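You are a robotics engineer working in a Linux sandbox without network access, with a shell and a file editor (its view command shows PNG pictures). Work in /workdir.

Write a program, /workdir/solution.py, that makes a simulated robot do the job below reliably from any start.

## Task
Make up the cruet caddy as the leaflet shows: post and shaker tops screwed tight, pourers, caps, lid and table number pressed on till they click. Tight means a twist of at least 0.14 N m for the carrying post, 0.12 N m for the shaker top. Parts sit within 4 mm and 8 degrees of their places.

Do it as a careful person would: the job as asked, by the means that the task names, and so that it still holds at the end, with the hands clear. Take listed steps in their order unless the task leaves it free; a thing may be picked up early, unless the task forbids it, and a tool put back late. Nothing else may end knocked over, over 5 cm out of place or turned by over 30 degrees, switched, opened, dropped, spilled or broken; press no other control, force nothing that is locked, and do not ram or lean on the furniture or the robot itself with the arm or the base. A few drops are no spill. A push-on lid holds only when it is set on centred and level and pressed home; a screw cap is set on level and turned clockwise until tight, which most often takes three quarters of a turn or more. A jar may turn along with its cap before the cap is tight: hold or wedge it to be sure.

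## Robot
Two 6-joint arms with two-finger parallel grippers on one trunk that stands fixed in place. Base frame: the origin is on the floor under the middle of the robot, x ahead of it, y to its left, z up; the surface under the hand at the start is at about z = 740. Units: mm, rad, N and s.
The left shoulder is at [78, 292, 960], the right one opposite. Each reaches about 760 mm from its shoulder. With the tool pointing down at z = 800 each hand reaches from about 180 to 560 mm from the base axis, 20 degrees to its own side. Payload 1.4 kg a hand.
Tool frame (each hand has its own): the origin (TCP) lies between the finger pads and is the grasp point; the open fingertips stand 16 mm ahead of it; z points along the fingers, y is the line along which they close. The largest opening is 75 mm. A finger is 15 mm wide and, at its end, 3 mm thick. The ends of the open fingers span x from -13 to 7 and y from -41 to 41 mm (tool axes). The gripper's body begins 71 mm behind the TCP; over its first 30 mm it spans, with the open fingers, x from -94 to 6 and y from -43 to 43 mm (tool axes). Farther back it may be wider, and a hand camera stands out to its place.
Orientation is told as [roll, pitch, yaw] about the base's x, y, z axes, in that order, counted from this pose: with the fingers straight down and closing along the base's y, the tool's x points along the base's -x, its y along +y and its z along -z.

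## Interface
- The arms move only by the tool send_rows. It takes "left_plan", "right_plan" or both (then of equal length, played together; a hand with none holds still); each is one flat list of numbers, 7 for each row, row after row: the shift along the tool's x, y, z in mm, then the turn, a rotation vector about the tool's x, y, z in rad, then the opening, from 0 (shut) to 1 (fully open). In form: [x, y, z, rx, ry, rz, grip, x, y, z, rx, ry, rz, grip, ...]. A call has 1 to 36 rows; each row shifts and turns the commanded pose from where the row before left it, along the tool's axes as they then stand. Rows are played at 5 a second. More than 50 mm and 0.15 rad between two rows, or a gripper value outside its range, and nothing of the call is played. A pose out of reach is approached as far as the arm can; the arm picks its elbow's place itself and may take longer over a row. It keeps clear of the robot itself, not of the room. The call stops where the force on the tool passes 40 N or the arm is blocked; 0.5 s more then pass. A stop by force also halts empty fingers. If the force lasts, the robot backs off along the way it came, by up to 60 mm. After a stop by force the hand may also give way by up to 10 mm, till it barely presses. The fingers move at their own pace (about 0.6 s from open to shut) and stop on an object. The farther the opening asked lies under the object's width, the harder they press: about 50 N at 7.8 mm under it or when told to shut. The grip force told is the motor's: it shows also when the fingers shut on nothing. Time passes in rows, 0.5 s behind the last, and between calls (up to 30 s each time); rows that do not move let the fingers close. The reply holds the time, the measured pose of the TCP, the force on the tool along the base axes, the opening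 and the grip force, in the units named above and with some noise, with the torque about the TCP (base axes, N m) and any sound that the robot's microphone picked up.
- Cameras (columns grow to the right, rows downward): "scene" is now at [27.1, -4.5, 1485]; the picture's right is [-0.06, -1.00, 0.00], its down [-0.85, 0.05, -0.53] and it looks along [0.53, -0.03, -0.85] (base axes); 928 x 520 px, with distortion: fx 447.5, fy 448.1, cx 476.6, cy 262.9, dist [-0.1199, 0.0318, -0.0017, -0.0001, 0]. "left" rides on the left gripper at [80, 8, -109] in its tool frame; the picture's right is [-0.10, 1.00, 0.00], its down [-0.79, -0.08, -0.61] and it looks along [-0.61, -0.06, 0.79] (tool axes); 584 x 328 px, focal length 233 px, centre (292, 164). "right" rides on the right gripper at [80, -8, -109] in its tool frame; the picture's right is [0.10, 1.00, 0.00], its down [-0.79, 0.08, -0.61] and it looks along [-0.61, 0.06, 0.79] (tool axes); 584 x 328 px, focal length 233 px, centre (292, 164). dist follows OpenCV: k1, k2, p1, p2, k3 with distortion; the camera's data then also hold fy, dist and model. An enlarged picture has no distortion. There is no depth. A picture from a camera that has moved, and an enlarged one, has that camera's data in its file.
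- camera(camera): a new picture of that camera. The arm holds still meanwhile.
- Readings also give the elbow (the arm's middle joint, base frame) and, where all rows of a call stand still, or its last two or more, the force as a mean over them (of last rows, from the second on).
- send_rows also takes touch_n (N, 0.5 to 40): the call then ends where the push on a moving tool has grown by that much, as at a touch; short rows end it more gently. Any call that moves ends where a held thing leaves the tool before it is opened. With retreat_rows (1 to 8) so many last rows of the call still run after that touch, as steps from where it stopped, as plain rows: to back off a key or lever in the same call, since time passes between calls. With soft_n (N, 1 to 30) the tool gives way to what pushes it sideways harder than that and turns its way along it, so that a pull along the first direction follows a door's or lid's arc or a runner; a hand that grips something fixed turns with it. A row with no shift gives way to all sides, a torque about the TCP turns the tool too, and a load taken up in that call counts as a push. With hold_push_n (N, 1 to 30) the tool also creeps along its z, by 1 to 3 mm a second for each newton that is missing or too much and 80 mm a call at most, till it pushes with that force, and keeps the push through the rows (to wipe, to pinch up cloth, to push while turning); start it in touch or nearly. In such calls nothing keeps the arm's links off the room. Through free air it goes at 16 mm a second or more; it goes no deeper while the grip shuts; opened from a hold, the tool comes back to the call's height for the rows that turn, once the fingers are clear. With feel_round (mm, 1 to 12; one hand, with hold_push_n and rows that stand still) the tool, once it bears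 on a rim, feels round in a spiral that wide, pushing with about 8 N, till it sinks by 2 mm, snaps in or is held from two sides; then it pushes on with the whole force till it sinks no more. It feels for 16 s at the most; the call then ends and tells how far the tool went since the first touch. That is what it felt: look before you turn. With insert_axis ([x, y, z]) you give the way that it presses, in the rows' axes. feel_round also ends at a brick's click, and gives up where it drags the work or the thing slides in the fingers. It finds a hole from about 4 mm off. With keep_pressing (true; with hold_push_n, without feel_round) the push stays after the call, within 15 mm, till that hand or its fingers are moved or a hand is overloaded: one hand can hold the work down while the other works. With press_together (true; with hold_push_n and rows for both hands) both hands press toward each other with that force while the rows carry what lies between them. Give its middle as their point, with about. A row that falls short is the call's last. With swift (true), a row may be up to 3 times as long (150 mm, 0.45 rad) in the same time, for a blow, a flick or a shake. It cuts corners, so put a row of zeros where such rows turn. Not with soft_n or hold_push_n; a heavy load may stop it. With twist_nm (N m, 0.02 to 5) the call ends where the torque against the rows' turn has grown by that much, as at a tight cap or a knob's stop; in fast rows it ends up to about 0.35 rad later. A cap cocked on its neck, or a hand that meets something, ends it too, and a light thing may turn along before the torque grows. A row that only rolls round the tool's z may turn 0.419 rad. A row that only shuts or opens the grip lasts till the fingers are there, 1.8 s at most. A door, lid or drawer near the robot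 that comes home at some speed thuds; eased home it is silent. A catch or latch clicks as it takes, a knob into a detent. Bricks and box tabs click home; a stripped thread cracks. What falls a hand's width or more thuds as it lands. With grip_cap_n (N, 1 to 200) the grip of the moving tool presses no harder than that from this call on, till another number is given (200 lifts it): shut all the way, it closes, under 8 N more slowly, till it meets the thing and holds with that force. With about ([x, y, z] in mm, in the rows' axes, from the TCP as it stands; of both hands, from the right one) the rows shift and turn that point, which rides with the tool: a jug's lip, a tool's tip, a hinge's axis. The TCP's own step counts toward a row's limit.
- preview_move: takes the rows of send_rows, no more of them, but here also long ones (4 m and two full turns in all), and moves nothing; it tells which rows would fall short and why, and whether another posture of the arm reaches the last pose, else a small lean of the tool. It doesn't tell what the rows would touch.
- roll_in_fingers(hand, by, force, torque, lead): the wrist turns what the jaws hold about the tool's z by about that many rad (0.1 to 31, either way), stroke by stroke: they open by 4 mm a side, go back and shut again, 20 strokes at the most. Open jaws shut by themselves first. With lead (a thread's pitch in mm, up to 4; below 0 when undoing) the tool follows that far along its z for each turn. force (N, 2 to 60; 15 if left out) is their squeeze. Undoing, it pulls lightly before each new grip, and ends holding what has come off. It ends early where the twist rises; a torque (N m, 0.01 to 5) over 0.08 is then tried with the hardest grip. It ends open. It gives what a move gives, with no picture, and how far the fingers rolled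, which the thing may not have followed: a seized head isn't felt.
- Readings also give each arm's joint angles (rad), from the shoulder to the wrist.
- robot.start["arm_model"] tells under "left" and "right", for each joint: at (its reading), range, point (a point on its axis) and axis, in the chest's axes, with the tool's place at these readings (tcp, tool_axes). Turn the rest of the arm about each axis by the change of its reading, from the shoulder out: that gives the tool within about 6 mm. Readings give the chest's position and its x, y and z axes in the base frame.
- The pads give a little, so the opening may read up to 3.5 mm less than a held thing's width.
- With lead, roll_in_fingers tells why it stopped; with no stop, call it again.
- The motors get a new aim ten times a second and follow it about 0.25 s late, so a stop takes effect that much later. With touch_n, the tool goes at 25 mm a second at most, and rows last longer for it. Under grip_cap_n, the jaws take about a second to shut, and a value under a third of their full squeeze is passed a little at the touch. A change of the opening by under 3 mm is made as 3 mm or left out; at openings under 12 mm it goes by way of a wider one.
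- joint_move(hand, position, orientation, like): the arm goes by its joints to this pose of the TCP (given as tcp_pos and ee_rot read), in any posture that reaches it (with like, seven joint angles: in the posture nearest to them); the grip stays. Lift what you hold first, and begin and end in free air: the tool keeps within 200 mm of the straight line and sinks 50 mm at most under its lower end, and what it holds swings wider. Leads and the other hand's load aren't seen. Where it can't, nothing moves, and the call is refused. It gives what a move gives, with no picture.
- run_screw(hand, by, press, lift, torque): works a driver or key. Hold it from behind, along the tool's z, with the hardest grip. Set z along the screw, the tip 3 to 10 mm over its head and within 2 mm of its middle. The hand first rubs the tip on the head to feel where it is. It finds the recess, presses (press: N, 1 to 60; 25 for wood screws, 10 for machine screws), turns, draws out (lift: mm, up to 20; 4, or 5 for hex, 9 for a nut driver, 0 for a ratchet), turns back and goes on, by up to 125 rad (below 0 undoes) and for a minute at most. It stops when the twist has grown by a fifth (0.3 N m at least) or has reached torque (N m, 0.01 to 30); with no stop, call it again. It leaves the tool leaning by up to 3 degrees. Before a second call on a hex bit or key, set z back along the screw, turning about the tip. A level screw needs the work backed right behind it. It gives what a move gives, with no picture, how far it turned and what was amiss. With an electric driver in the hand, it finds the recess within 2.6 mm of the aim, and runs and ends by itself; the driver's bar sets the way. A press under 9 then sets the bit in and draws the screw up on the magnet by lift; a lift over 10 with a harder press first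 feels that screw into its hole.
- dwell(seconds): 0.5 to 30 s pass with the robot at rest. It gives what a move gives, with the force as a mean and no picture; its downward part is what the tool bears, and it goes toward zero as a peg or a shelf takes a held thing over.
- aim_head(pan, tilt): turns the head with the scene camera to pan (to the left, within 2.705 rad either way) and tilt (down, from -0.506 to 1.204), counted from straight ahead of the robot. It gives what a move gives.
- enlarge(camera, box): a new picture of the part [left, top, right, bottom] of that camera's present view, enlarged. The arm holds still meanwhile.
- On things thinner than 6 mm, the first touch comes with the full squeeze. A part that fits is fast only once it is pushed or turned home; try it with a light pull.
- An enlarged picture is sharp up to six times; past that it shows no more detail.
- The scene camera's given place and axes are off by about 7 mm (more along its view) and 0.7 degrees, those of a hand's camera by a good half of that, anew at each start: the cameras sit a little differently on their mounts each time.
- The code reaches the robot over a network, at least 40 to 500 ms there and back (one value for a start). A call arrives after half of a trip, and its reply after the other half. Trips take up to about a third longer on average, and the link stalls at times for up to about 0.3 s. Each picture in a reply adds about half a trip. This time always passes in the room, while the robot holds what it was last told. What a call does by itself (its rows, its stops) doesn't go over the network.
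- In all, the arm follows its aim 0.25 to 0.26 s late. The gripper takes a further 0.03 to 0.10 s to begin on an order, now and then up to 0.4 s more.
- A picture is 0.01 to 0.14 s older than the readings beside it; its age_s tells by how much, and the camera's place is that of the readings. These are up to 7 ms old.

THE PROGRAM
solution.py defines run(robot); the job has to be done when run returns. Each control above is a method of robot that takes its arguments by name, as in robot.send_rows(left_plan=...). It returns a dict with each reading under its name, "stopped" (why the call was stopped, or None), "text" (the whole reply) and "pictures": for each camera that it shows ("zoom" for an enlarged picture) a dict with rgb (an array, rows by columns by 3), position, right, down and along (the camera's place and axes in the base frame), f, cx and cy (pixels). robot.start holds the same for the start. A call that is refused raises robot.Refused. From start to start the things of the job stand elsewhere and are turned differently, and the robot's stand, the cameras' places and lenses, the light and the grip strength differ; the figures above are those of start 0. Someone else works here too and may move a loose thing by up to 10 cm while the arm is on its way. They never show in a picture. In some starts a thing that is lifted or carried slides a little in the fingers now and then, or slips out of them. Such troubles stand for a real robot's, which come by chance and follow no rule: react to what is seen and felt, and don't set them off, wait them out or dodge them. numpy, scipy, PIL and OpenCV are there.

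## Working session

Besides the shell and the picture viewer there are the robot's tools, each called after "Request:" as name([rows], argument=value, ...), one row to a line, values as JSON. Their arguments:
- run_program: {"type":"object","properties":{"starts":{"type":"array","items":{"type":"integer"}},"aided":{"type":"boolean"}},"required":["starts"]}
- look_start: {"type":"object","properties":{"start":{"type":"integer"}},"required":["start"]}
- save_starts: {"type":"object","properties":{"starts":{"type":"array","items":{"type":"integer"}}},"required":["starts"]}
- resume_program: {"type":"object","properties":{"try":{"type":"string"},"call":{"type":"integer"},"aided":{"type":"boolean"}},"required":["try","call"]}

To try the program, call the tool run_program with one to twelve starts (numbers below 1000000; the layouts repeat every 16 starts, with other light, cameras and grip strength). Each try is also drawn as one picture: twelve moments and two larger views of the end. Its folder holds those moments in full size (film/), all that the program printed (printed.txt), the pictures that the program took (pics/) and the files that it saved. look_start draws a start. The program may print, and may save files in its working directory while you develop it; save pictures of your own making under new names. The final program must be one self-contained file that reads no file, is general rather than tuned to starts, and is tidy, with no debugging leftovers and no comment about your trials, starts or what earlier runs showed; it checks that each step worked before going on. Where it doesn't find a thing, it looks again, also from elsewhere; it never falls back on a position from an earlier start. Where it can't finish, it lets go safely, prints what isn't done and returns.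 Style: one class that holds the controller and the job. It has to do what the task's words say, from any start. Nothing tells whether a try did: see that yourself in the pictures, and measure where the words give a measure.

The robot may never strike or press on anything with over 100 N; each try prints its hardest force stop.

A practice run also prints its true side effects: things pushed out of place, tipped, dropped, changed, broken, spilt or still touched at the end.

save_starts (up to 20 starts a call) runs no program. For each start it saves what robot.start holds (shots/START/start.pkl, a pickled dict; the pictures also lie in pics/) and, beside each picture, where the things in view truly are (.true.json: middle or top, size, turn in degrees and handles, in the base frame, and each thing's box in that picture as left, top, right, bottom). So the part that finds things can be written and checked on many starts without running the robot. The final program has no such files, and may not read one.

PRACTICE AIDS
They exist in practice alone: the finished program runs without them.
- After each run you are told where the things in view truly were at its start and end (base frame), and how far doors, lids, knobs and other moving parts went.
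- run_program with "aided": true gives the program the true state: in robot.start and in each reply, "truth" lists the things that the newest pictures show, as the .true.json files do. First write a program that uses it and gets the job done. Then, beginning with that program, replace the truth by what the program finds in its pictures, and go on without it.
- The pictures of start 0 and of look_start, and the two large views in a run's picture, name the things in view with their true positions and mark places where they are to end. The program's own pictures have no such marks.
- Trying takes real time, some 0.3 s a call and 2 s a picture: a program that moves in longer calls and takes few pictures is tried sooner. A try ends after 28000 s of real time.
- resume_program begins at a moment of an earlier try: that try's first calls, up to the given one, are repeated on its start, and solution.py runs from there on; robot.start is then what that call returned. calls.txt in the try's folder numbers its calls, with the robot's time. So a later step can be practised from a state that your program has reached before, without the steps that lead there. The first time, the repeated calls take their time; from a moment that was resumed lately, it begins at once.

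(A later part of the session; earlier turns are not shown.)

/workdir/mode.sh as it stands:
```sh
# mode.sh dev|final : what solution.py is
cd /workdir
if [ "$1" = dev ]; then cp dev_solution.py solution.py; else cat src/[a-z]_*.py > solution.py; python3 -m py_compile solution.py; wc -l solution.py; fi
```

```bash
cd /workdir && cat src/c_vision.py
```

```text
# ---------------------------------------------------------------------------------------------
# Seeing: the outline of a known shape is laid over a picture and moved till it meets the edges.
# ---------------------------------------------------------------------------------------------
def camera_pose(picture):
    pose = shift(picture["position"])
    pose[:3, :3] = Rotation.from_matrix(np.transpose([picture[axis] for axis in ("right", "down", "along")])).as_matrix()
    return pose


def plain_view(camera, picture):
    """A picture's lens and its place as given; the pose is the place as far as it is known."""
    rgb = picture["rgb"].astype(np.float32)
    return Record(camera=camera, rgb=rgb, size=np.array(rgb.shape[1::-1]), f=picture["f"], levels={},
                  centre=np.array([picture["cx"], picture["cy"]]), bulge=np.array(picture.get("dist", (0, 0)))[:2],
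                  given=camera_pose(picture), pose=camera_pose(picture),
                  faint=2.0 + 0.6 * np.median(np.abs(rgb[2:] - rgb[:-2]).mean(-1)))


def raw_pixels(view, points):
    """Where points lie in a camera's whole view, with its distortion, or else on its border."""
    flat = np.clip((project(view, points)[0] - view.centre) / view.f, -1.5, 1.5)
    squares = np.sum(flat ** 2, -1, keepdims=True)
    return np.clip(flat * (1 + view.bulge[0] * squares + view.bulge[1] * squares ** 2) * view.f + view.centre, 0, view.size)


def box_round(view, points, most):
    """The part of a camera's whole view that shows the points, enlarged so many times at most."""
    pixels = raw_pixels(view, points)
    size = view.size * np.clip(np.max((np.ptp(pixels, axis=0) + 8) / view.size), 1 / most, 1)
    low = np.clip((pixels.min(0) + pixels.max(0) - size) / 2, 0, view.size - size)
    return np.r_[low, np.minimum(low + size, view.size)].tolist()


def lens_matrix(view):
    """Maps a direction in the base frame to its pixel, counted as OpenCV does."""
    return np.array([[view.f, 0, view.centre[0] - 0.5], [0, view.f, view.centre[1] - 0.5], Z]) @ view.given[:3, :3].T


def pieced(tiles, whole, points, zoom):
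    """One view of the points, made of enlarged tiles of a camera's whole view."""
    pixels = project(whole, points)[0] * zoom
    size = np.ptp(pixels, axis=0).astype(int)
    view = changed(whole, f=whole.f * zoom, centre=whole.centre * zoom - pixels.min(0), size=size, levels={},
                   faint=np.median([tile.faint for tile in tiles]))
    total = np.zeros((size[1], size[0], 4), np.float32)
    for tile in tiles:
        weight = np.outer(*[np.minimum(np.arange(count), np.arange(count)[::-1]) + 0.01 for count in tile.size[::-1]])
        layers = np.dstack([tile.rgb * weight[..., None], weight]).astype(np.float32)
        total += cv2.warpPerspective(layers, lens_matrix(view) @ np.linalg.inv(lens_matrix(tile)), tuple(size.tolist()))
    view.rgb = total[..., :3] / np.maximum(total[..., 3:], 1e-6)
    return view


def project(view, points):
    """Pixels and depths of points in a view, whose pose has the axes right, down and along."""
    local = carry(inverse(view.pose), points)
    depth = np.maximum(local[..., 2], 1.0)
    return local[..., :2] / depth[..., None] * view.f + view.centre, depth


def in_frame(view, pixels, border=3):
    return np.all((pixels >= border) & (pixels < view.size - 1 - border), -1)


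def on_level(view, pixels, height):
    """Where the rays through these pixels meet a level plane."""
    flat = (np.asarray(pixels, float) - view.centre) / view.f
    rays = np.concatenate([flat, np.ones(flat.shape[:-1] + (1,))], -1) @ view.pose[:3, :3].T
    length = (height - view.pose[2, 3]) / np.minimum(rays[..., 2:], -1e-3)
    return view.pose[:3, 3] + rays * length


def outline(shape, eye, pitch):
    """Points on a shape's creases and limbs as seen from eye, and their directions."""
    points, tangents = [], []
    for x, y, z, radius in shape.rings:
        angle = np.linspace(0, 2 * np.pi, max(8, int(2 * np.pi * radius / pitch)), endpoint=False)
        radial = np.stack([np.cos(angle), np.sin(angle), 0 * angle], -1)
        points.append([x, y, z] + radius * radial)
        tangents.append(np.cross(Z, radial))
    lines = list(shape.lines)
    for r0, z0, r1, z1 in shape.cones[shape.cones[:, 3] > shape.cones[:, 1]]:
        cosine = (r0 + (r1 - r0) / (z1 - z0) * (eye[2] - z0)) / max(np.hypot(*eye[:2]), 1e-6)
        if abs(cosine) < 1:
            for angle in heading(eye) + np.arccos(cosine) * np.array([-1, 1]):
                radial = np.array([np.cos(angle), np.sin(angle), 0])
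                lines.append((r0 * radial + z0 * Z, r1 * radial + z1 * Z))
    for start, end in lines:
        count = max(1, int(np.linalg.norm(end - start) / pitch))
        points.append(start + np.outer((np.arange(count) + 0.5) / count, end - start))
        tangents.append(np.tile(unit(end - start), (count, 1)))
    return np.concatenate(points), np.concatenate(tangents)


def hidden_by(thing, points, eye, grow=0.0):
    """Which points the thing, made larger by grow, hides from the eye."""
    if hasattr(thing, "balls"):
        ways, offsets = unit(eye - points), thing.balls[:, :3] - points[:, None]
        along = np.clip(np.einsum("pbi,pi->pb", offsets, ways), 0, np.linalg.norm(eye - points, axis=1)[:, None])
        return np.any(np.linalg.norm(offsets - along[..., None] * ways[:, None], axis=-1) < thing.balls[:, 3] + grow, 1)
    to_local = inverse(thing.pose)
    start = carry(to_local, points)
    way = unit(carry(to_local, eye) - start)
    hidden = np.zeros(len(points), bool)
    along = np.sum((thing.shape.middle - start) * way, -1)
    miss = np.linalg.norm(start + way * np.maximum(along, 0)[:, None] - thing.shape.middle, axis=-1)
    near = miss < thing.shape.radius + grow
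    if not near.any():
        return hidden
    start, way, hit = start[near], way[near], np.zeros(near.sum(), bool)
    with np.errstate(divide="ignore", invalid="ignore"):
        for planes in thing.shape.hulls:
            rate = way @ planes[:, :3].T
            depth = -(start @ planes[:, :3].T + planes[:, 3] + 0.3 - grow) / rate
            enter = np.where(rate < 0, depth, 0).max(-1)
            leave = np.where(rate >= 0, depth, 1e9).min(-1)
            hit |= leave > np.maximum(enter, 0)
        if len(thing.shape.cones):
            r0, z0, r1, z1 = thing.shape.cones.T
            (x, y, z), (dx, dy, dz) = start.T[..., None], way.T[..., None]
            slope = (r1 - r0) / np.where(z1 == z0, 1, z1 - z0)
            radius = r0 + slope * (z - z0) + np.sign(z1 - z0) * (grow - 0.2)
            a = dx ** 2 + dy ** 2 - (slope * dz) ** 2
            b = x * dx + y * dy - radius * slope * dz
            root = np.sqrt(b ** 2 - a * (x ** 2 + y ** 2 - radius ** 2))
            for t in ((-b - root) / a, (-b + root) / a):
                hit |= ((t > 0.7) & ((z + t * dz - z0) * (z + t * dz - z1) < 0)).any(-1)
            t = (z0 - z) / dz
            radius = np.hypot(x + t * dx, y + t * dy)
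            hit |= ((z1 == z0) & (t > 0.7) & ((radius - r0) * (radius - r1) < 0)).any(-1)
    hidden[near] = hit
    return hidden


def in_sight(view, points, blockers):
    pixels, depth = project(view, points)
    seen = in_frame(view, pixels) & (depth > 20)
    for thing in blockers:
        if seen.any():
            seen[seen] = ~hidden_by(thing, points[seen], view.pose[:3, 3], 1.5)
    return seen


def contour(view, thing, blockers=(), spacing=4.0):
    """The visible outline of a thing: points in its own frame, their pixels and pixel normals."""
    eye = view.pose[:3, 3]
    distance = np.linalg.norm(carry(thing.pose, thing.shape.middle) - eye)
    pitch = max(spacing * distance / view.f, thing.shape.radius / 40)
    local, tangents = outline(thing.shape, carry(inverse(thing.pose), eye), pitch)
    points = carry(thing.pose, local)
    seen = in_sight(view, points, [other for other in blockers if other.name != thing.name])
    seen[seen] = ~hidden_by(thing, points[seen], eye)
    pixels = project(view, points[seen])[0]
    along = unit(project(view, carry(thing.pose, (local + 0.1 * tangents)[seen]))[0] - pixels)
    return local[seen], pixels, along[:, ::-1] * [1, -1]


def edges_across(view, pixels, normals, reach):
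    """Offsets and strengths (0 to 1) of the clearest edges along each normal."""
    offsets = np.arange(-reach - 3, reach + 3.1, 0.5)
    profile = 0
    for side in (-2.4, -1.2, 0, 1.2, 2.4):
        line = pixels + side * normals[:, ::-1] * [1, -1]
        grid = (line[:, None] + offsets[:, None] * normals[:, None] - 0.5).astype(np.float32)
        profile = profile + cv2.remap(view.rgb, grid, None, cv2.INTER_LINEAR, borderMode=cv2.BORDER_REPLICATE) / 5
    slope = np.linalg.norm(2 * gaussian_filter1d(profile, 1.6, axis=1, order=1), axis=-1)[:, 5:-5]
    left, middle, right = slope[:, :-2], slope[:, 1:-1], slope[:, 2:]
    peaks = np.where((middle > left) & (middle >= right), middle, 0)
    place = offsets[6:-6] + 0.25 * (right - left) / np.maximum(2 * middle - left - right, 1e-6)
    best = np.argsort(-peaks, axis=1)[:, :5]
    strength = np.take_along_axis(peaks, best, 1) ** 2
    return np.take_along_axis(place, best, 1), strength / (strength + view.faint ** 2)


def pixel_slopes(view, thing, points, directions):
    """How far the points' pixels move along the directions, for each part of a step of the thing."""
    pixels, depth = project(view, points)
    sideways = np.sum(directions * (pixels - view.centre), -1, keepdims=True) / view.f
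    across = np.hstack([directions, -sideways]) @ view.pose[:3, :3].T * (view.f / depth)[:, None]
    return np.hstack([across, np.cross(points - thing.pose[:3, 3], across)])


def fit(view, thing, blockers, guess, reach):
    """Moves a thing from a guessed pose, within its spread, till its outline meets the edges.

    The copy that comes back tells how much of the outline was in sight (seen) and found (support),
    how unlikely the move is (surprise), and the picture's information and pull at that pose.
    """
    moved = changed(thing, pose=guess, support=0.0, surprise=0.0)
    for span in (reach, max(reach / 2, 3), 3):
        local, pixels, normals = contour(view, moved, blockers)
        moved.seen = len(local)
        if moved.seen < 8:
            return changed(moved, support=0.0)
        offsets, strengths = edges_across(view, pixels, normals, np.ceil(span))
        targets = offsets + np.sum(pixels * normals, -1)[:, None]
        for width in np.geomspace(span * 0.7, max(span * 0.25, 0.9), 4):
            points = carry(moved.pose, local)
            pixels, depth = project(view, points)
            misses = targets - np.sum(pixels * normals, -1)[:, None]
            votes = strengths * np.exp(-0.5 * (misses / width) ** 2)
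            total = votes.sum(-1)
            miss = np.sum(votes * misses, -1) / (total + 1e-9)
            weight = total / (total + 0.3) / (width ** 2 + (0.4 * view.f / depth) ** 2)
            slopes = pixel_slopes(view, moved, points, normals)
            moved.information = slopes.T @ (slopes * weight[:, None])
            wish = slopes.T @ (weight * miss) + moved.information @ step_between(thing.pose, moved.pose)
            moved.pull = np.linalg.solve(np.eye(6) + moved.information @ thing.spread, wish)
            moved.pose = nudged(thing.pose, thing.spread @ moved.pull)
    slack = np.hypot(1.0, 0.2 * view.f / depth)[:, None]
    moved.support = float((strengths * np.exp(-0.5 * (misses / slack) ** 2)).max(-1).mean())
    moved.surprise = float(moved.pull @ thing.spread @ moved.pull)
    return moved


def shape_doubt(view, thing):
    """How far off a fit may be because the shape is not exact: mostly along the line of sight."""
    middle = shift(carry(thing.pose, thing.shape.middle))
    ray, radius = middle[:3, 3] - view.pose[:3, 3], thing.shape.radius
    doubt = spread(0.15, 0.15 / radius / DEG)
    doubt[:3, :3] += np.outer(ray, ray) * (0.15 / radius) ** 2
    return lever(middle, thing.pose) @ doubt @ lever(middle, thing.pose).T


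def shrunk(view, factor):
    """The view at a smaller size, with maps of how clear an edge is for eight directions of its normal."""
    if factor not in view.levels:
        small = cv2.resize(view.rgb, None, fx=1 / factor, fy=1 / factor, interpolation=cv2.INTER_AREA)
        smooth = cv2.GaussianBlur(small, (0, 0), 0.9)
        gx, gy = cv2.Sobel(smooth, -1, 1, 0) / 8, cv2.Sobel(smooth, -1, 0, 1) / 8
        xx, xy, yy = (cv2.GaussianBlur(part.sum(-1), (0, 0), 0.8) for part in (gx * gx, gx * gy, gy * gy))
        maps = [np.maximum(((xx - yy) * np.cos(angle) + 2 * xy * np.sin(angle)) / (xx + yy + view.faint ** 2), 0)
                for angle in np.arange(8) * np.pi / 4]
        view.levels[factor] = changed(
            view, rgb=small, f=view.f / factor, centre=view.centre / factor, size=np.array(small.shape[1::-1]),
            edges=[cv2.GaussianBlur((aligned ** 2).astype(np.float32), (0, 0), 0.8) for aligned in maps])
    return view.levels[factor]


def mean_over(maps, layers, pixels, reach):
    """Mean of the maps' values at the pixels, for each shift of them up to reach."""
    total = np.zeros((2 * reach + 1, 2 * reach + 1), np.float32)
    for layer, (u, v) in zip(layers, pixels.astype(int)):
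        top, left = max(v - reach, 0), max(u - reach, 0)
        part = maps[layer][top:max(v + reach + 1, 0), left:max(u + reach + 1, 0)]
        row, column = top - v + reach, left - u + reach
        total[row:row + part.shape[0], column:column + part.shape[1]] += part
    return total / max(len(pixels), 1)


def edge_scores(view, pixels, normals, reach):
    return mean_over(view.edges, np.round(heading(normals) * 8 / np.pi).astype(int) % 8, pixels, reach)


def guesses(view, thing, blockers):
    """Likely poses of a thing within its spread, and how many pixels off they may still be."""
    local, pixels, normals = contour(view, thing, blockers)
    if len(local) < 8:
        return [], 0
    points = carry(thing.pose, local)
    slopes = pixel_slopes(view, thing, points, normals)
    if np.mean(np.sum(slopes @ thing.spread * slopes, -1)) < 1.5 ** 2:
        return [thing.pose], 5
    sliding = pixel_slopes(view, thing, np.tile(points.mean(0), (2, 1)), np.eye(2))
    firmness = np.linalg.inv(sliding @ thing.spread @ sliding.T + 0.01 * np.eye(2))
    gain = thing.spread @ sliding.T @ firmness
    sizes, ways = np.linalg.eigh(thing.spread - gain @ sliding @ thing.spread)
    ways = ways * np.sqrt(np.maximum(sizes, 0))
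    _, sizes, mixes = np.linalg.svd(slopes @ ways / np.sqrt(len(local)), full_matrices=False)
    factor = int(np.clip(min(max(sizes[0] / 3, view.f / project(view, points[0])[1] / 1.5), pixels.std(0).max() / 9), 1, 4))
    small = shrunk(view, factor)
    reach = int(min(3.5 / np.sqrt(np.linalg.eigvalsh(firmness)[0]) / factor + 2, 150))
    shifts = factor * np.stack(np.meshgrid(*[np.arange(-reach, reach + 1)] * 2), -1)
    counts = np.minimum(np.round(1.1 * sizes[:3] / factor), (6, 2, 1)).astype(int)
    found = []
    for amounts in product(*[np.linspace(-2.5, 2.5, 2 * count + 1) if count else [0] for count in counts]):
        if np.dot(amounts, amounts) < 9:
            pose = nudged(thing.pose, ways @ mixes[:3].T @ amounts)
            _, pixels, normals = contour(small, changed(thing, pose=pose), blockers, 3.0)
            score = edge_scores(small, pixels, normals, reach)
            score -= 0.006 * (np.sum(shifts @ firmness * shifts, -1) + np.dot(amounts, amounts))
            peaks = np.where(score == maximum_filter(score, 7), score, -1).ravel()
            found += [(peaks[i], nudged(pose, gain @ shifts.reshape(-1, 2)[i])) for i in np.argsort(-peaks)[:3]]
    found.sort(key=lambda candidate: -candidate[0])
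    return [pose for score, pose in found[:4] if score > 0.7 * found[0][0]], 3 + 3 * factor


def find(view, thing, blockers):
    """The best fit of a thing in a view, or None where it is out of sight."""
    poses, reach = guesses(view, thing, blockers)
    fits = [fit(view, thing, blockers, pose, reach) for pose in poses]
    return max(fits, key=lambda found: found.support - 0.004 * found.surprise, default=None)


def resting(kind, lying=False):
    """How a thing rests on the table, with its middle over the origin."""
    shape = SHAPES[kind]
    if lying:
        return shift((TABLE + shape.rim[:, 0].max()) * Z) @ turn(Y, np.pi / 2) @ shift(-shape.middle)
    return shift((TABLE + 4 * (kind in ("menu", "post"))) * Z) @ turn(X, -0.49 * (kind == "leaflet"))


def sunflower(count, inner, outer):
    """Points spread evenly over a level ring."""
    turns = np.arange(count)
    radii = np.sqrt(np.linspace(inner ** 2, outer ** 2, count))
    return radii[:, None] * np.stack([np.cos(2.4 * turns), np.sin(2.4 * turns), 0 * turns], -1)


def tones(rgb):
    """Brightness, redness and blueness, as logarithms."""
    return np.log(rgb + 6.0) @ np.array([[1 / 3, 1, 0], [1 / 3, -1, -1], [1 / 3, 0, 1]])


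def tones_at(view, points, blockers):
    u, v = project(view, points[in_sight(view, points, blockers)])[0].astype(int).T
    return tones(np.mean([view.rgb[v + down, u + right] for down in (-1, 0) for right in (-1, 0)], axis=0))


def table_tone(view, spot, radius, blockers):
    """The table's tone round a spot, or None where too little of the table shows there."""
    seen = tones_at(view, sunflower(120, radius, radius + 110) + [*spot[:2], TABLE], blockers)
    seen = seen[np.abs(seen[:, 1:] - view.table[1:]).max(1) < 0.045]
    return np.median(seen, axis=0) if len(seen) > 15 else None


def colour_miss(view, thing, blockers):
    """How far a thing's colour, taken against the table round it, is from what it should be; 1 is usual."""
    others = [other for other in blockers if other.name != thing.name]
    seen = tones_at(view, carry(thing.pose, thing.shape.spots), others)
    table = table_tone(view, thing.pose[:3, 3], thing.shape.radius, [*others, thing])
    usual, tolerance = COLOURS[thing.shape.colour]
    return np.inf if table is None or len(seen) < 4 else np.abs((np.median(seen, axis=0) - table - usual) / tolerance).max()


def bare_share(view, thing, blockers):
    """How much of the ground round a thing, or before the leaflet, has the table's colour."""
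    if thing.kind == "leaflet":
        middles = carry(thing.pose, np.outer(np.linspace(-190, 190, 8), X)) - 14 * unit(thing.pose[:3, 1] * [1, 1, 0])
    else:
        middles = carry(thing.pose, thing.shape.middle) + SPINS[::4, :3, 0] * (thing.shape.radius + 10)
    patches = [tones_at(view, [*middle[:2], TABLE] + sunflower(16, 0, 9), [*blockers, thing]) for middle in middles]
    bare = [np.all(np.abs(np.median(patch, axis=0) - view.table) < (0.9, 0.04, 0.04)) for patch in patches if len(patch) > 5]
    return np.mean(bare) if bare else 1.0


def likeness(view, found, blockers):
    """How well a fit stands for a thing on the table: by its edges, its colour and what is round it."""
    shown = found.seen / len(contour(changed(view, centre=view.centre + 5000, size=view.size + 10000), found)[0])
    colour = np.clip(colour_miss(view, found, blockers) - 0.8, 0, 5) * (0.03 if found.kind in ("pourer", "leaflet") else 0.15)
    return (found.support - 0.003 * found.surprise - 0.3 * max(0.7 - shown, 0) - colour
            - 0.5 * max(0.7 - bare_share(view, found, blockers), 0))


def table_grid(pitch):
    return np.array([(x, y, TABLE) for x in range(230, 831, pitch) for y in range(-650, 651, pitch)], float)


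def unexplained(view, factor, known):
    """The edge maps and tones of a view at a smaller size, without what the known things account for."""
    small = shrunk(view, factor)
    free = np.ones(small.rgb.shape[:2], np.float32)
    for thing in known:
        for part in thing.shape.skin:
            pixels, depth = project(small, carry(thing.pose, part))
            if depth.min() > 20:
                hull = cv2.convexHull(pixels.round().astype(np.int32))
                cv2.fillConvexPoly(free, hull, 0)
                cv2.polylines(free, [hull], True, 0, 2)
    return changed(small, edges=[edges * free for edges in small.edges], free=free)


def candidates(view, thing, spots, cell, blockers):
    """Places round the spots where a resting thing, turned any way, meets edges and its colour; the best first."""
    round_about = is_turned(thing) and abs(thing.pose[2, 2]) > 0.99
    spins = NO_SPIN if round_about else SPINS if thing.kind != "leaflet" else turn(Z, np.arange(-120, -59, 5) * DEG)
    usual, tolerance = COLOURS[thing.shape.colour]
    levels, found = {}, []
    for spot in spots:
        table = table_tone(view, spot, 0, blockers)
        if table is None or thing.kind == "leaflet" and spot[0] < 600:
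            continue
        scale = view.f / np.linalg.norm(spot - view.pose[:3, 3])
        factor = int(2 ** np.clip(np.round(np.log2(scale * thing.shape.radius / 20)), 0, 3))
        if factor not in levels:
            levels[factor] = unexplained(view, factor, [other for other in blockers if hasattr(other, "shape")])
        small, reach = levels[factor], int(0.6 * cell * scale / factor) + 1
        anchor, span = project(small, spot)[0], reach + 3 * thing.shape.radius * scale / factor
        low, high = (np.clip(anchor + way * span, 0, small.size).astype(int) for way in (-1, 1))
        crop = np.s_[low[1]:high[1], low[0]:high[0]]
        tint = small.free[crop] / (1 + np.sum(((tones(small.rgb[crop]) - table - usual) / tolerance) ** 4, -1) / 3)
        for spin in spins:
            pose = shift(spot - TABLE * Z) @ spin @ thing.pose
            _, pixels, normals = contour(small, changed(thing, pose=pose), (), 2.5)
            score, count = edge_scores(small, pixels, normals, reach), len(pixels)
            if score.max() < 0.03 and spin[0, 0] == 1:
                break
            pixels = project(small, carry(pose, thing.shape.spots[::2]))[0] - low
            score *= (0.4 + mean_over([tint], np.zeros(len(pixels), int), pixels, reach)) * min(count / 20, 1)
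            peaks = np.where(score == maximum_filter(score, 9), score, 0)
            for index in np.argpartition(-peaks.ravel(), 2)[:1 + round_about]:
                offset = np.array(np.unravel_index(index, score.shape)[::-1]) - reach
                found.append((peaks.flat[index], shift(on_level(small, anchor + offset, TABLE) - spot) @ pose))
    chosen = []
    for _, pose in sorted(found, key=lambda candidate: -candidate[0])[:200]:
        if len(chosen) < 8 and all(way_length(pose, other) > 12 + 28 * (not round_about) for other in chosen):
            chosen.append(pose)
    return chosen
```

```bash
cd /workdir && sleep 200; cat tmp/mm.out; cat lg.sh; cat show.py; free -m
```

```text
1 924 1026 46 []
right 200deg/10; right 160deg/48; right 150deg/40; 0
7 973 1096 64 []
right 200deg/10; right 165deg/48; right 145deg/48; 0
10 1024 1127 49 []
left 130deg/40; left 170deg/48; left 150deg/40; 0
15 938 1060 50 []
left 165deg/20; left 160deg/48; right 150deg/40; 0
# lg.sh RUN_START [PART]: log of a try, or of one part
f=$(ls -d /workdir/runs/${1%_*}_start${1#*_})/log.txt
if [ -n "$2" ]; then awk -v p="== $2" 'index($0,"== ")==1{on=(index($0,p)==1)} on' "$f"; else cat "$f"; fi | if [ -n "$FITS" ]; then cat; else grep -v '^\.'; fi | sed 's/^  //' | cut -c1-140
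"""show.py RUN[_START] n:thing,thing ... overlays fits (or with prefix ~ the prior belief) on logged picture n"""
from lab import *
ims=[]
for a in sys.argv[2:]:
    n,*names=a.split(':'); s,v=load(sys.argv[1],n); names=[x.replace('_',' ') for x in names[0].split(',')] if names and names[0] else []; F=[]
    for nm in names:
        if nm[0]=='~': F.append(s.things[nm[1:]]); continue
        f=s.sight(v,s.things[nm])
        if f: F.append(f); print(n,nm,f.seen,round(f.support,2),round(f.surprise,1),quiet(step_between(s.things[nm].pose,f.pose)*[1,1,1,57,57,57]))
    k=float(os.environ.get('K',1)); im=draw(v,F,s.blockers(v),s=k*584/v.size[0],gamma=.75)
    ims.append(cv2.resize(im if v.camera=='scene' else im[::-1,::-1],(int(584*k),int(328*k))))
grid(ims,min(len(ims),int(os.environ.get('C',2))))
               total        used        free      shared  buff/cache   available
Mem:            3984         352        3484          13         376        3631
Swap:              0           0           0
```

```bash
cd /workdir && bash mode.sh dev && cat solution.py && rm -rf runs/*/pics && du -sh runs; (for i in $(seq 1 400); do free -m | awk 'NR==2{print $3}' >> tmp/mem.log; sleep 10; done > /dev/null 2>&1 &)
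```

```text
import sys; sys.path.insert(0,'/workdir')
from lab import *
def run(robot):
    s=Lab(robot)
    try: s.make_up()
    finally: s.log(f'END #{s.ncall} clock {s.last["clock"]} real {time.time()-s.t0:.0f}')
1.8G	runs
```

Request:
run_program(starts=[33,34,35,39,42,47], aided=true)

```text
start 33: the program ran to its end; ended at 2645 s after 1922 calls; force stops 0; side effects: none; picture: runs/038_start33/film.png
truly, at the start (base frame, mm): cruet caddy block middle [465.0, -90.0, 761.0], turned -90.0 degrees; ceramic oil cruet middle [321.0, 214.0, 796.0], turned 82.0 degrees; ceramic vinegar cruet middle [612.0, 109.0, 796.0], turned 114.0 degrees; salt shaker middle [590.0, 366.0, 771.0], turned -164.0 degrees; pepper shaker middle [610.0, -124.0, 771.0], turned 136.0 degrees; toothpick pot middle [441.0, 285.0, 774.0], turned 79.0 degrees; napkin pack middle [402.0, -445.0, 782.0], turned 172.0 degrees; tapas menu middle [646.0, -272.0, 806.0], turned -91.0 degrees; carrying post middle [501.0, -520.0, 818.0], turned -90.0 degrees; table number middle [250.0, -516.0, 752.0], turned -31.0 degrees; steel pourer middle [488.0, -372.0, 751.0], turned 89.0 degrees; pourer cap middle [658.0, -378.0, 747.0], turned -135.0 degrees; steel pourer middle [329.0, -163.0, 751.0], turned 149.0 degrees; pourer cap middle [487.0, -289.0, 747.0], turned -96.0 degrees; shaker top middle [291.0, 48.0, 749.0], turned -55.0 degrees; shaker top middle [562.0, 247.0, 749.0], turned -179.0 degrees
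truly, at the end (base frame, mm): cruet caddy block middle [464.0, -87.0, 761.0], turned -89.0 degrees; ceramic oil cruet middle [472.0, -11.0, 808.0], turned 104.0 degrees; ceramic vinegar cruet middle [475.0, -161.0, 808.0], turned 122.0 degrees; salt shaker middle [410.0, -12.0, 783.0], turned 166.0 degrees; pepper shaker middle [410.0, -162.0, 783.0], turned 62.0 degrees; toothpick pot middle [411.0, -88.0, 786.0], turned 57.0 degrees; napkin pack middle [525.0, -30.0, 794.0], turned -90.0 degrees; tapas menu middle [526.0, -144.0, 814.0], turned -90.0 degrees; carrying post middle [472.0, -87.0, 844.0], turned -39.0 degrees; table number middle [472.0, -87.0, 919.0], turned 73.0 degrees; steel pourer middle [488.0, -372.0, 751.0], turned 89.0 degrees; pourer cap middle [472.0, -11.0, 901.0], turned 138.0 degrees; steel pourer middle [472.0, -11.0, 878.0], turned -162.0 degrees; pourer cap middle [437.0, -57.0, 779.0], turned -176.0 degrees; shaker top middle [410.0, -162.0, 811.0], turned 122.0 degrees; shaker top middle [410.0, -12.0, 811.0], turned -75.0 degrees
napkins: the napkins does not go in
pourer 1: no hand can bring the pourer 1 to its place
pourer 1: no hand can bring the pourer 1 to its place
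pourer 1: no hand can bring the pourer 1 to its place
pourer 1: no hand can bring the pourer 1 to its place
pourer 1: no hand can bring the pourer 1 to its place
pourer 1: no hand can bring the pourer 1 to its place
pourer 1: no hand can bring the pourer 1 to its place
pourer 1: no hand can bring the pourer 1 to its place
pourer 1: no hand can bring the pourer 1 to its place
pourer 1: no hand can bring the pourer 1 to its place
cap 1: the cap 1 does not sit in its place
cap 1: the cap 1 is not where it was
cap 1: the cap 1 is not where it was
Not done: pourer 1, cap 2

start 34: the simulator could not run this start; take another

start 35: the program ran to its end; ended at 2903 s after 2377 calls; force stops 21, the hardest at 56 N; side effects: none; picture: runs/038_start35/film.png
truly, at the start (base frame, mm): cruet caddy block middle [465.0, 210.0, 761.0], turned -90.0 degrees; ceramic oil cruet middle [287.0, 424.0, 796.0], turned -164.0 degrees; ceramic vinegar cruet middle [600.0, 523.0, 796.0], turned 75.0 degrees; salt shaker middle [410.0, 507.0, 771.0], turned -47.0 degrees; pepper shaker middle [290.0, 222.0, 771.0], turned 30.0 degrees; toothpick pot middle [618.0, 270.0, 774.0], turned -23.0 degrees; napkin pack middle [639.0, 55.0, 782.0], turned -94.0 degrees; tapas menu middle [552.0, 6.0, 806.0], turned -109.0 degrees; carrying post middle [427.0, -198.0, 818.0], turned -72.0 degrees; table number middle [520.0, -328.0, 752.0], turned 4.0 degrees; steel pourer middle [318.0, 122.0, 751.0], turned 118.0 degrees; pourer cap middle [474.0, -11.0, 747.0], turned 164.0 degrees; steel pourer middle [651.0, -93.0, 751.0], turned -157.0 degrees; pourer cap middle [590.0, -122.0, 747.0], turned 81.0 degrees; shaker top middle [423.0, 392.0, 749.0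], turned 119.0 degrees; toothpick pot lid middle [545.0, 450.0, 755.0], turned -163.0 degrees
truly, at the end (base frame, mm): cruet caddy block middle [476.0, 208.0, 761.0], turned -89.0 degrees; ceramic oil cruet middle [484.0, 284.0, 808.0], turned 129.0 degrees; ceramic vinegar cruet middle [487.0, 132.0, 808.0], turned 35.0 degrees; salt shaker middle [421.0, 283.0, 783.0], turned -144.0 degrees; pepper shaker middle [424.0, 132.0, 783.0], turned 163.0 degrees; toothpick pot middle [423.0, 205.0, 786.0], turned -58.0 degrees; napkin pack middle [537.0, 268.0, 794.0], turned -89.0 degrees; tapas menu middle [539.0, 152.0, 814.0], turned -89.0 degrees; carrying post middle [428.0, -198.0, 818.0], turned -68.0 degrees; table number middle [520.0, -328.0, 752.0], turned 4.0 degrees; steel pourer middle [484.0, 284.0, 878.0], turned -108.0 degrees; pourer cap middle [487.0, 132.0, 901.0], turned -127.0 degrees; steel pourer middle [487.0, 132.0, 878.0], turned -173.0 degrees; pourer cap middle [484.0, 284.0, 901.0], turned -111.0 degrees; shaker top middle [421.0, 283.0, 811.0], turned 78.0 degrees; shaker top middle [424.0, 132.0, 811.0], turned -136.0 degrees
post: the post does not go in
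post: the post does not go in
post: no hand can bring the post to its place
post: no hand can bring the post to its place
post: no hand can bring the post to its place
post: no hand can bring the post to its place
post: no hand can bring the post to its place
post: no hand can bring the post to its place
post: no hand can bring the post to its place
post: no hand can bring the post to its place
napkins: the napkins does not go in
napkins: the napkins does not sit in its place
pourer 1: the pourer 1 slipped out of the fingers
Not done: post, number

start 39: the program ran to its end; ended at 3256 s after 2842 calls; force stops 0; side effects: none; picture: runs/038_start39/film.png
truly, at the start (base frame, mm): cruet caddy block middle [465.0, -190.0, 761.0], turned -90.0 degrees; ceramic oil cruet middle [340.0, -141.0, 796.0], turned -4.0 degrees; ceramic vinegar cruet middle [598.0, 36.0, 796.0], turned 100.0 degrees; salt shaker middle [529.0, 188.0, 771.0], turned 113.0 degrees; pepper shaker middle [494.0, 72.0, 771.0], turned -25.0 degrees; toothpick pot middle [600.0, -146.0, 774.0], turned -113.0 degrees; napkin pack middle [315.0, -398.0, 782.0], turned 60.0 degrees; tapas menu middle [583.0, -395.0, 806.0], turned -78.0 degrees; carrying post middle [457.0, -527.0, 818.0], turned -86.0 degrees; table number middle [299.0, -593.0, 752.0], turned 36.0 degrees; steel pourer middle [277.0, -496.0, 751.0], turned 50.0 degrees; pourer cap middle [507.0, -584.0, 747.0], turned -51.0 degrees; steel pourer middle [464.0, -662.0, 751.0], turned -13.0 degrees; pourer cap middle [611.0, -214.0, 747.0], turned -100.0 degrees; shaker top middle [264.0, -117.0, 749.0], turned -23.0 degrees; shaker top middle [679.0, 50.0, 749.0], turned -13.0 degrees
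truly, at the end (base frame, mm): cruet caddy block middle [462.0, -187.0, 761.0], turned -90.0 degrees; ceramic oil cruet middle [472.0, -113.0, 808.0], turned 56.0 degrees; ceramic vinegar cruet middle [472.0, -261.0, 808.0], turned 99.0 degrees; salt shaker middle [408.0, -111.0, 783.0], turned 98.0 degrees; pepper shaker middle [408.0, -261.0, 783.0], turned -102.0 degrees; toothpick pot middle [409.0, -186.0, 786.0], turned -169.0 degrees; napkin pack middle [523.0, -130.0, 794.0], turned -91.0 degrees; tapas menu middle [519.0, -244.0, 814.0], turned 90.0 degrees; carrying post middle [470.0, -187.0, 844.0], turned -53.0 degrees; table number middle [470.0, -187.0, 919.0], turned 108.0 degrees; steel pourer middle [472.0, -113.0, 878.0], turned -154.0 degrees; pourer cap middle [472.0, -261.0, 901.0], turned 165.0 degrees; steel pourer middle [472.0, -261.0, 878.0], turned -164.0 degrees; pourer cap middle [472.0, -113.0, 901.0], turned 148.0 degrees; shaker top middle [408.0, -261.0, 811.0], turned -26.0 degrees; shaker top middle [408.0, -111.0, 811.0], turned -62.0 degrees
menu: the menu does not go in
menu: the menu does not go in
napkins: the napkins does not go in
napkins: the napkins does not go in
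The caddy is made up.

start 42: the program did not end by itself; ended at 12 s after 13 calls; force stops 0; side effects: none; picture: runs/038_start42/film.png
truly, at the start (base frame, mm): cruet caddy block middle [556.0, 156.0, 761.0], turned -86.0 degrees; ceramic oil cruet middle [342.0, 207.0, 796.0], turned 112.0 degrees; ceramic vinegar cruet middle [501.0, 407.0, 796.0], turned 120.0 degrees; salt shaker middle [386.0, 386.0, 771.0], turned -127.0 degrees; pepper shaker middle [459.0, 607.0, 771.0], turned 117.0 degrees; toothpick pot middle [505.0, 509.0, 774.0], turned -149.0 degrees; napkin pack middle [431.0, -140.0, 782.0], turned 40.0 degrees; tapas menu middle [594.0, -45.0, 806.0], turned -81.0 degrees; carrying post middle [567.0, -256.0, 818.0], turned -87.0 degrees; table number middle [292.0, -214.0, 752.0], turned 79.0 degrees; steel pourer middle [477.0, -63.0, 751.0], turned -178.0 degrees; pourer cap middle [714.0, -316.0, 747.0], turned 24.0 degrees; steel pourer middle [670.0, -96.0, 751.0], turned -174.0 degrees; pourer cap middle [412.0, 108.0, 747.0], turned -27.0 degrees; shaker top middle [365.0, 483.0, 749.0], turned -166.0 degrees; shaker top middle [620.0, 352.0, 749.0], turned 90.0 degrees
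truly, at the end (base frame, mm): cruet caddy block middle [556.0, 156.0, 761.0], turned -86.0 degrees; ceramic oil cruet middle [342.0, 207.0, 796.0], turned 112.0 degrees; ceramic vinegar cruet middle [501.0, 407.0, 796.0], turned 120.0 degrees; salt shaker middle [386.0, 386.0, 771.0], turned -127.0 degrees; pepper shaker middle [459.0, 607.0, 771.0], turned 117.0 degrees; toothpick pot middle [505.0, 509.0, 774.0], turned -149.0 degrees; napkin pack middle [431.0, -140.0, 782.0], turned 40.0 degrees; tapas menu middle [594.0, -45.0, 806.0], turned -81.0 degrees; carrying post middle [567.0, -256.0, 818.0], turned -87.0 degrees; table number middle [292.0, -214.0, 752.0], turned 79.0 degrees; steel pourer middle [477.0, -63.0, 751.0], turned -178.0 degrees; pourer cap middle [714.0, -316.0, 747.0], turned 24.0 degrees; steel pourer middle [670.0, -96.0, 751.0], turned -174.0 degrees; pourer cap middle [412.0, 108.0, 747.0], turned -27.0 degrees; shaker top middle [365.0, 483.0, 749.0], turned -166.0 degrees; shaker top middle [620.0, 352.0, 749.0], turned 90.0 degrees

start 47: the program did not end by itself; ended at 57 s after 25 calls; force stops 0; side effects: none; picture: runs/038_start47/film.png
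truly, at the start (base frame, mm): cruet caddy block middle [493.0, 105.0, 761.0], turned -85.0 degrees; ceramic oil cruet middle [651.0, 467.0, 796.0], turned -77.0 degrees; ceramic vinegar cruet middle [607.0, 333.0, 796.0], turned -168.0 degrees; salt shaker middle [636.0, 107.0, 771.0], turned -111.0 degrees; pepper shaker middle [325.0, 280.0, 771.0], turned -3.0 degrees; toothpick pot middle [457.0, 495.0, 774.0], turned 93.0 degrees; napkin pack middle [406.0, -270.0, 782.0], turned 82.0 degrees; tapas menu middle [637.0, -16.0, 806.0], turned -95.0 degrees; carrying post middle [520.0, -327.0, 818.0], turned -96.0 degrees; table number middle [518.0, -90.0, 752.0], turned 9.0 degrees; steel pourer middle [223.0, -113.0, 751.0], turned -33.0 degrees; pourer cap middle [416.0, -113.0, 747.0], turned 63.0 degrees; steel pourer middle [419.0, -351.0, 751.0], turned 171.0 degrees; pourer cap middle [359.0, -4.0, 747.0], turned -54.0 degrees; shaker top middle [284.0, 459.0, 749.0], turned 38.0 degrees; shaker top middle [395.0, 344.0, 749.0], turned 156.0 degrees
truly, at the end (base frame, mm): cruet caddy block middle [493.0, 105.0, 761.0], turned -85.0 degrees; ceramic vinegar cruet middle [607.0, 333.0, 796.0], turned -168.0 degrees; salt shaker middle [636.0, 107.0, 771.0], turned -111.0 degrees; pepper shaker middle [325.0, 280.0, 771.0], turned -3.0 degrees; napkin pack middle [406.0, -270.0, 782.0], turned 82.0 degrees; tapas menu middle [637.0, -16.0, 806.0], turned -95.0 degrees; carrying post middle [520.0, -327.0, 818.0], turned -96.0 degrees; table number middle [518.0, -90.0, 752.0], turned 9.0 degrees; steel pourer middle [223.0, -113.0, 751.0], turned -33.0 degrees; pourer cap middle [416.0, -113.0, 747.0], turned 63.0 degrees; steel pourer middle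 [419.0, -351.0, 751.0], turned 171.0 degrees; pourer cap middle [359.0, -4.0, 747.0], turned -54.0 degrees; shaker top middle [284.0, 459.0, 749.0], turned 38.0 degrees; shaker top middle [395.0, 344.0, 749.0], turned 156.0 degrees; toothpick pot lid middle [537.0, 385.0, 755.0], turned 65.0 degrees; card foot middle [637.0, -16.0, 750.0], turned -95.0 degrees
```

```bash
cd /workdir; head -40 tmp/mem.log | tr '\n' ' '; echo; sort -n tmp/mem.log | tail -1; tail -30 tmp/mem.log | tr '\n' ' '; ls runs/038*; for i in 42 47; do tail -3 runs/038_start$i/printed.txt; tail -3 runs/038_start$i/log.txt; done; dmesg 2>/dev/null | tail -5; cat /sys/fs/cgroup/memory.max /sys/fs/cgroup/memory.events 2>/dev/null
```

```text
355 354 354 352 351 351 660 1061 1368 3069 3370 3337 3273 3275 3277 3283 3279 3351 3346 3331 3386 3365 3374 3373 3314 3265 3860 3757 3565 3561 3540 3551 3551 3519 3537 3556 3502 3511 3507 3507 
3980
874 876 877 880 872 877 879 878 879 879 880 881 881 883 883 885 882 335 336 336 338 338 335 335 322 352 397 448 399 362 runs/038_start33:
calls.txt
ck
film
film.png
log.txt
pics
printed.txt
solution.py
st

runs/038_start34:
ck
log.txt
pics
printed.txt
solution.py
st

runs/038_start35:
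calls.txt
ck
film
film.png
log.txt
pics
printed.txt
solution.py
st

runs/038_start39:
calls.txt
ck
film
film.png
log.txt
pics
printed.txt
solution.py
st

runs/038_start42:
calls.txt
ck
film
film.png
log.txt
pics
printed.txt
solution.py
st

runs/038_start47:
calls.txt
ck
film
film.png
log.txt
pics
printed.txt
solution.py
st
. #13 s pot: n181 sup 0.81 sur 1 size - d[-3.1 -0.4 0.7 -0.  0.1 -3.9]
. #13 s pepper: n191 sup 0.84 sur 1 size - d[0.8 -2.6 -0.2 0.1 -0. -3.2]
. #13 s lid: n81 sup 0.83 sur 2 size - d[6.3 4.3 -6.  0.1 -0.1 -0.1]
  #13 scan scene: found most missing ['pourer 2']
  #22 scan scene: found [] missing ['pourer 2']
. #23 l left fingers: n64 sup 0.97 sur 2 size - d[-1.9 -3.7 -2.3 -0.  0.2 -0.2]
```

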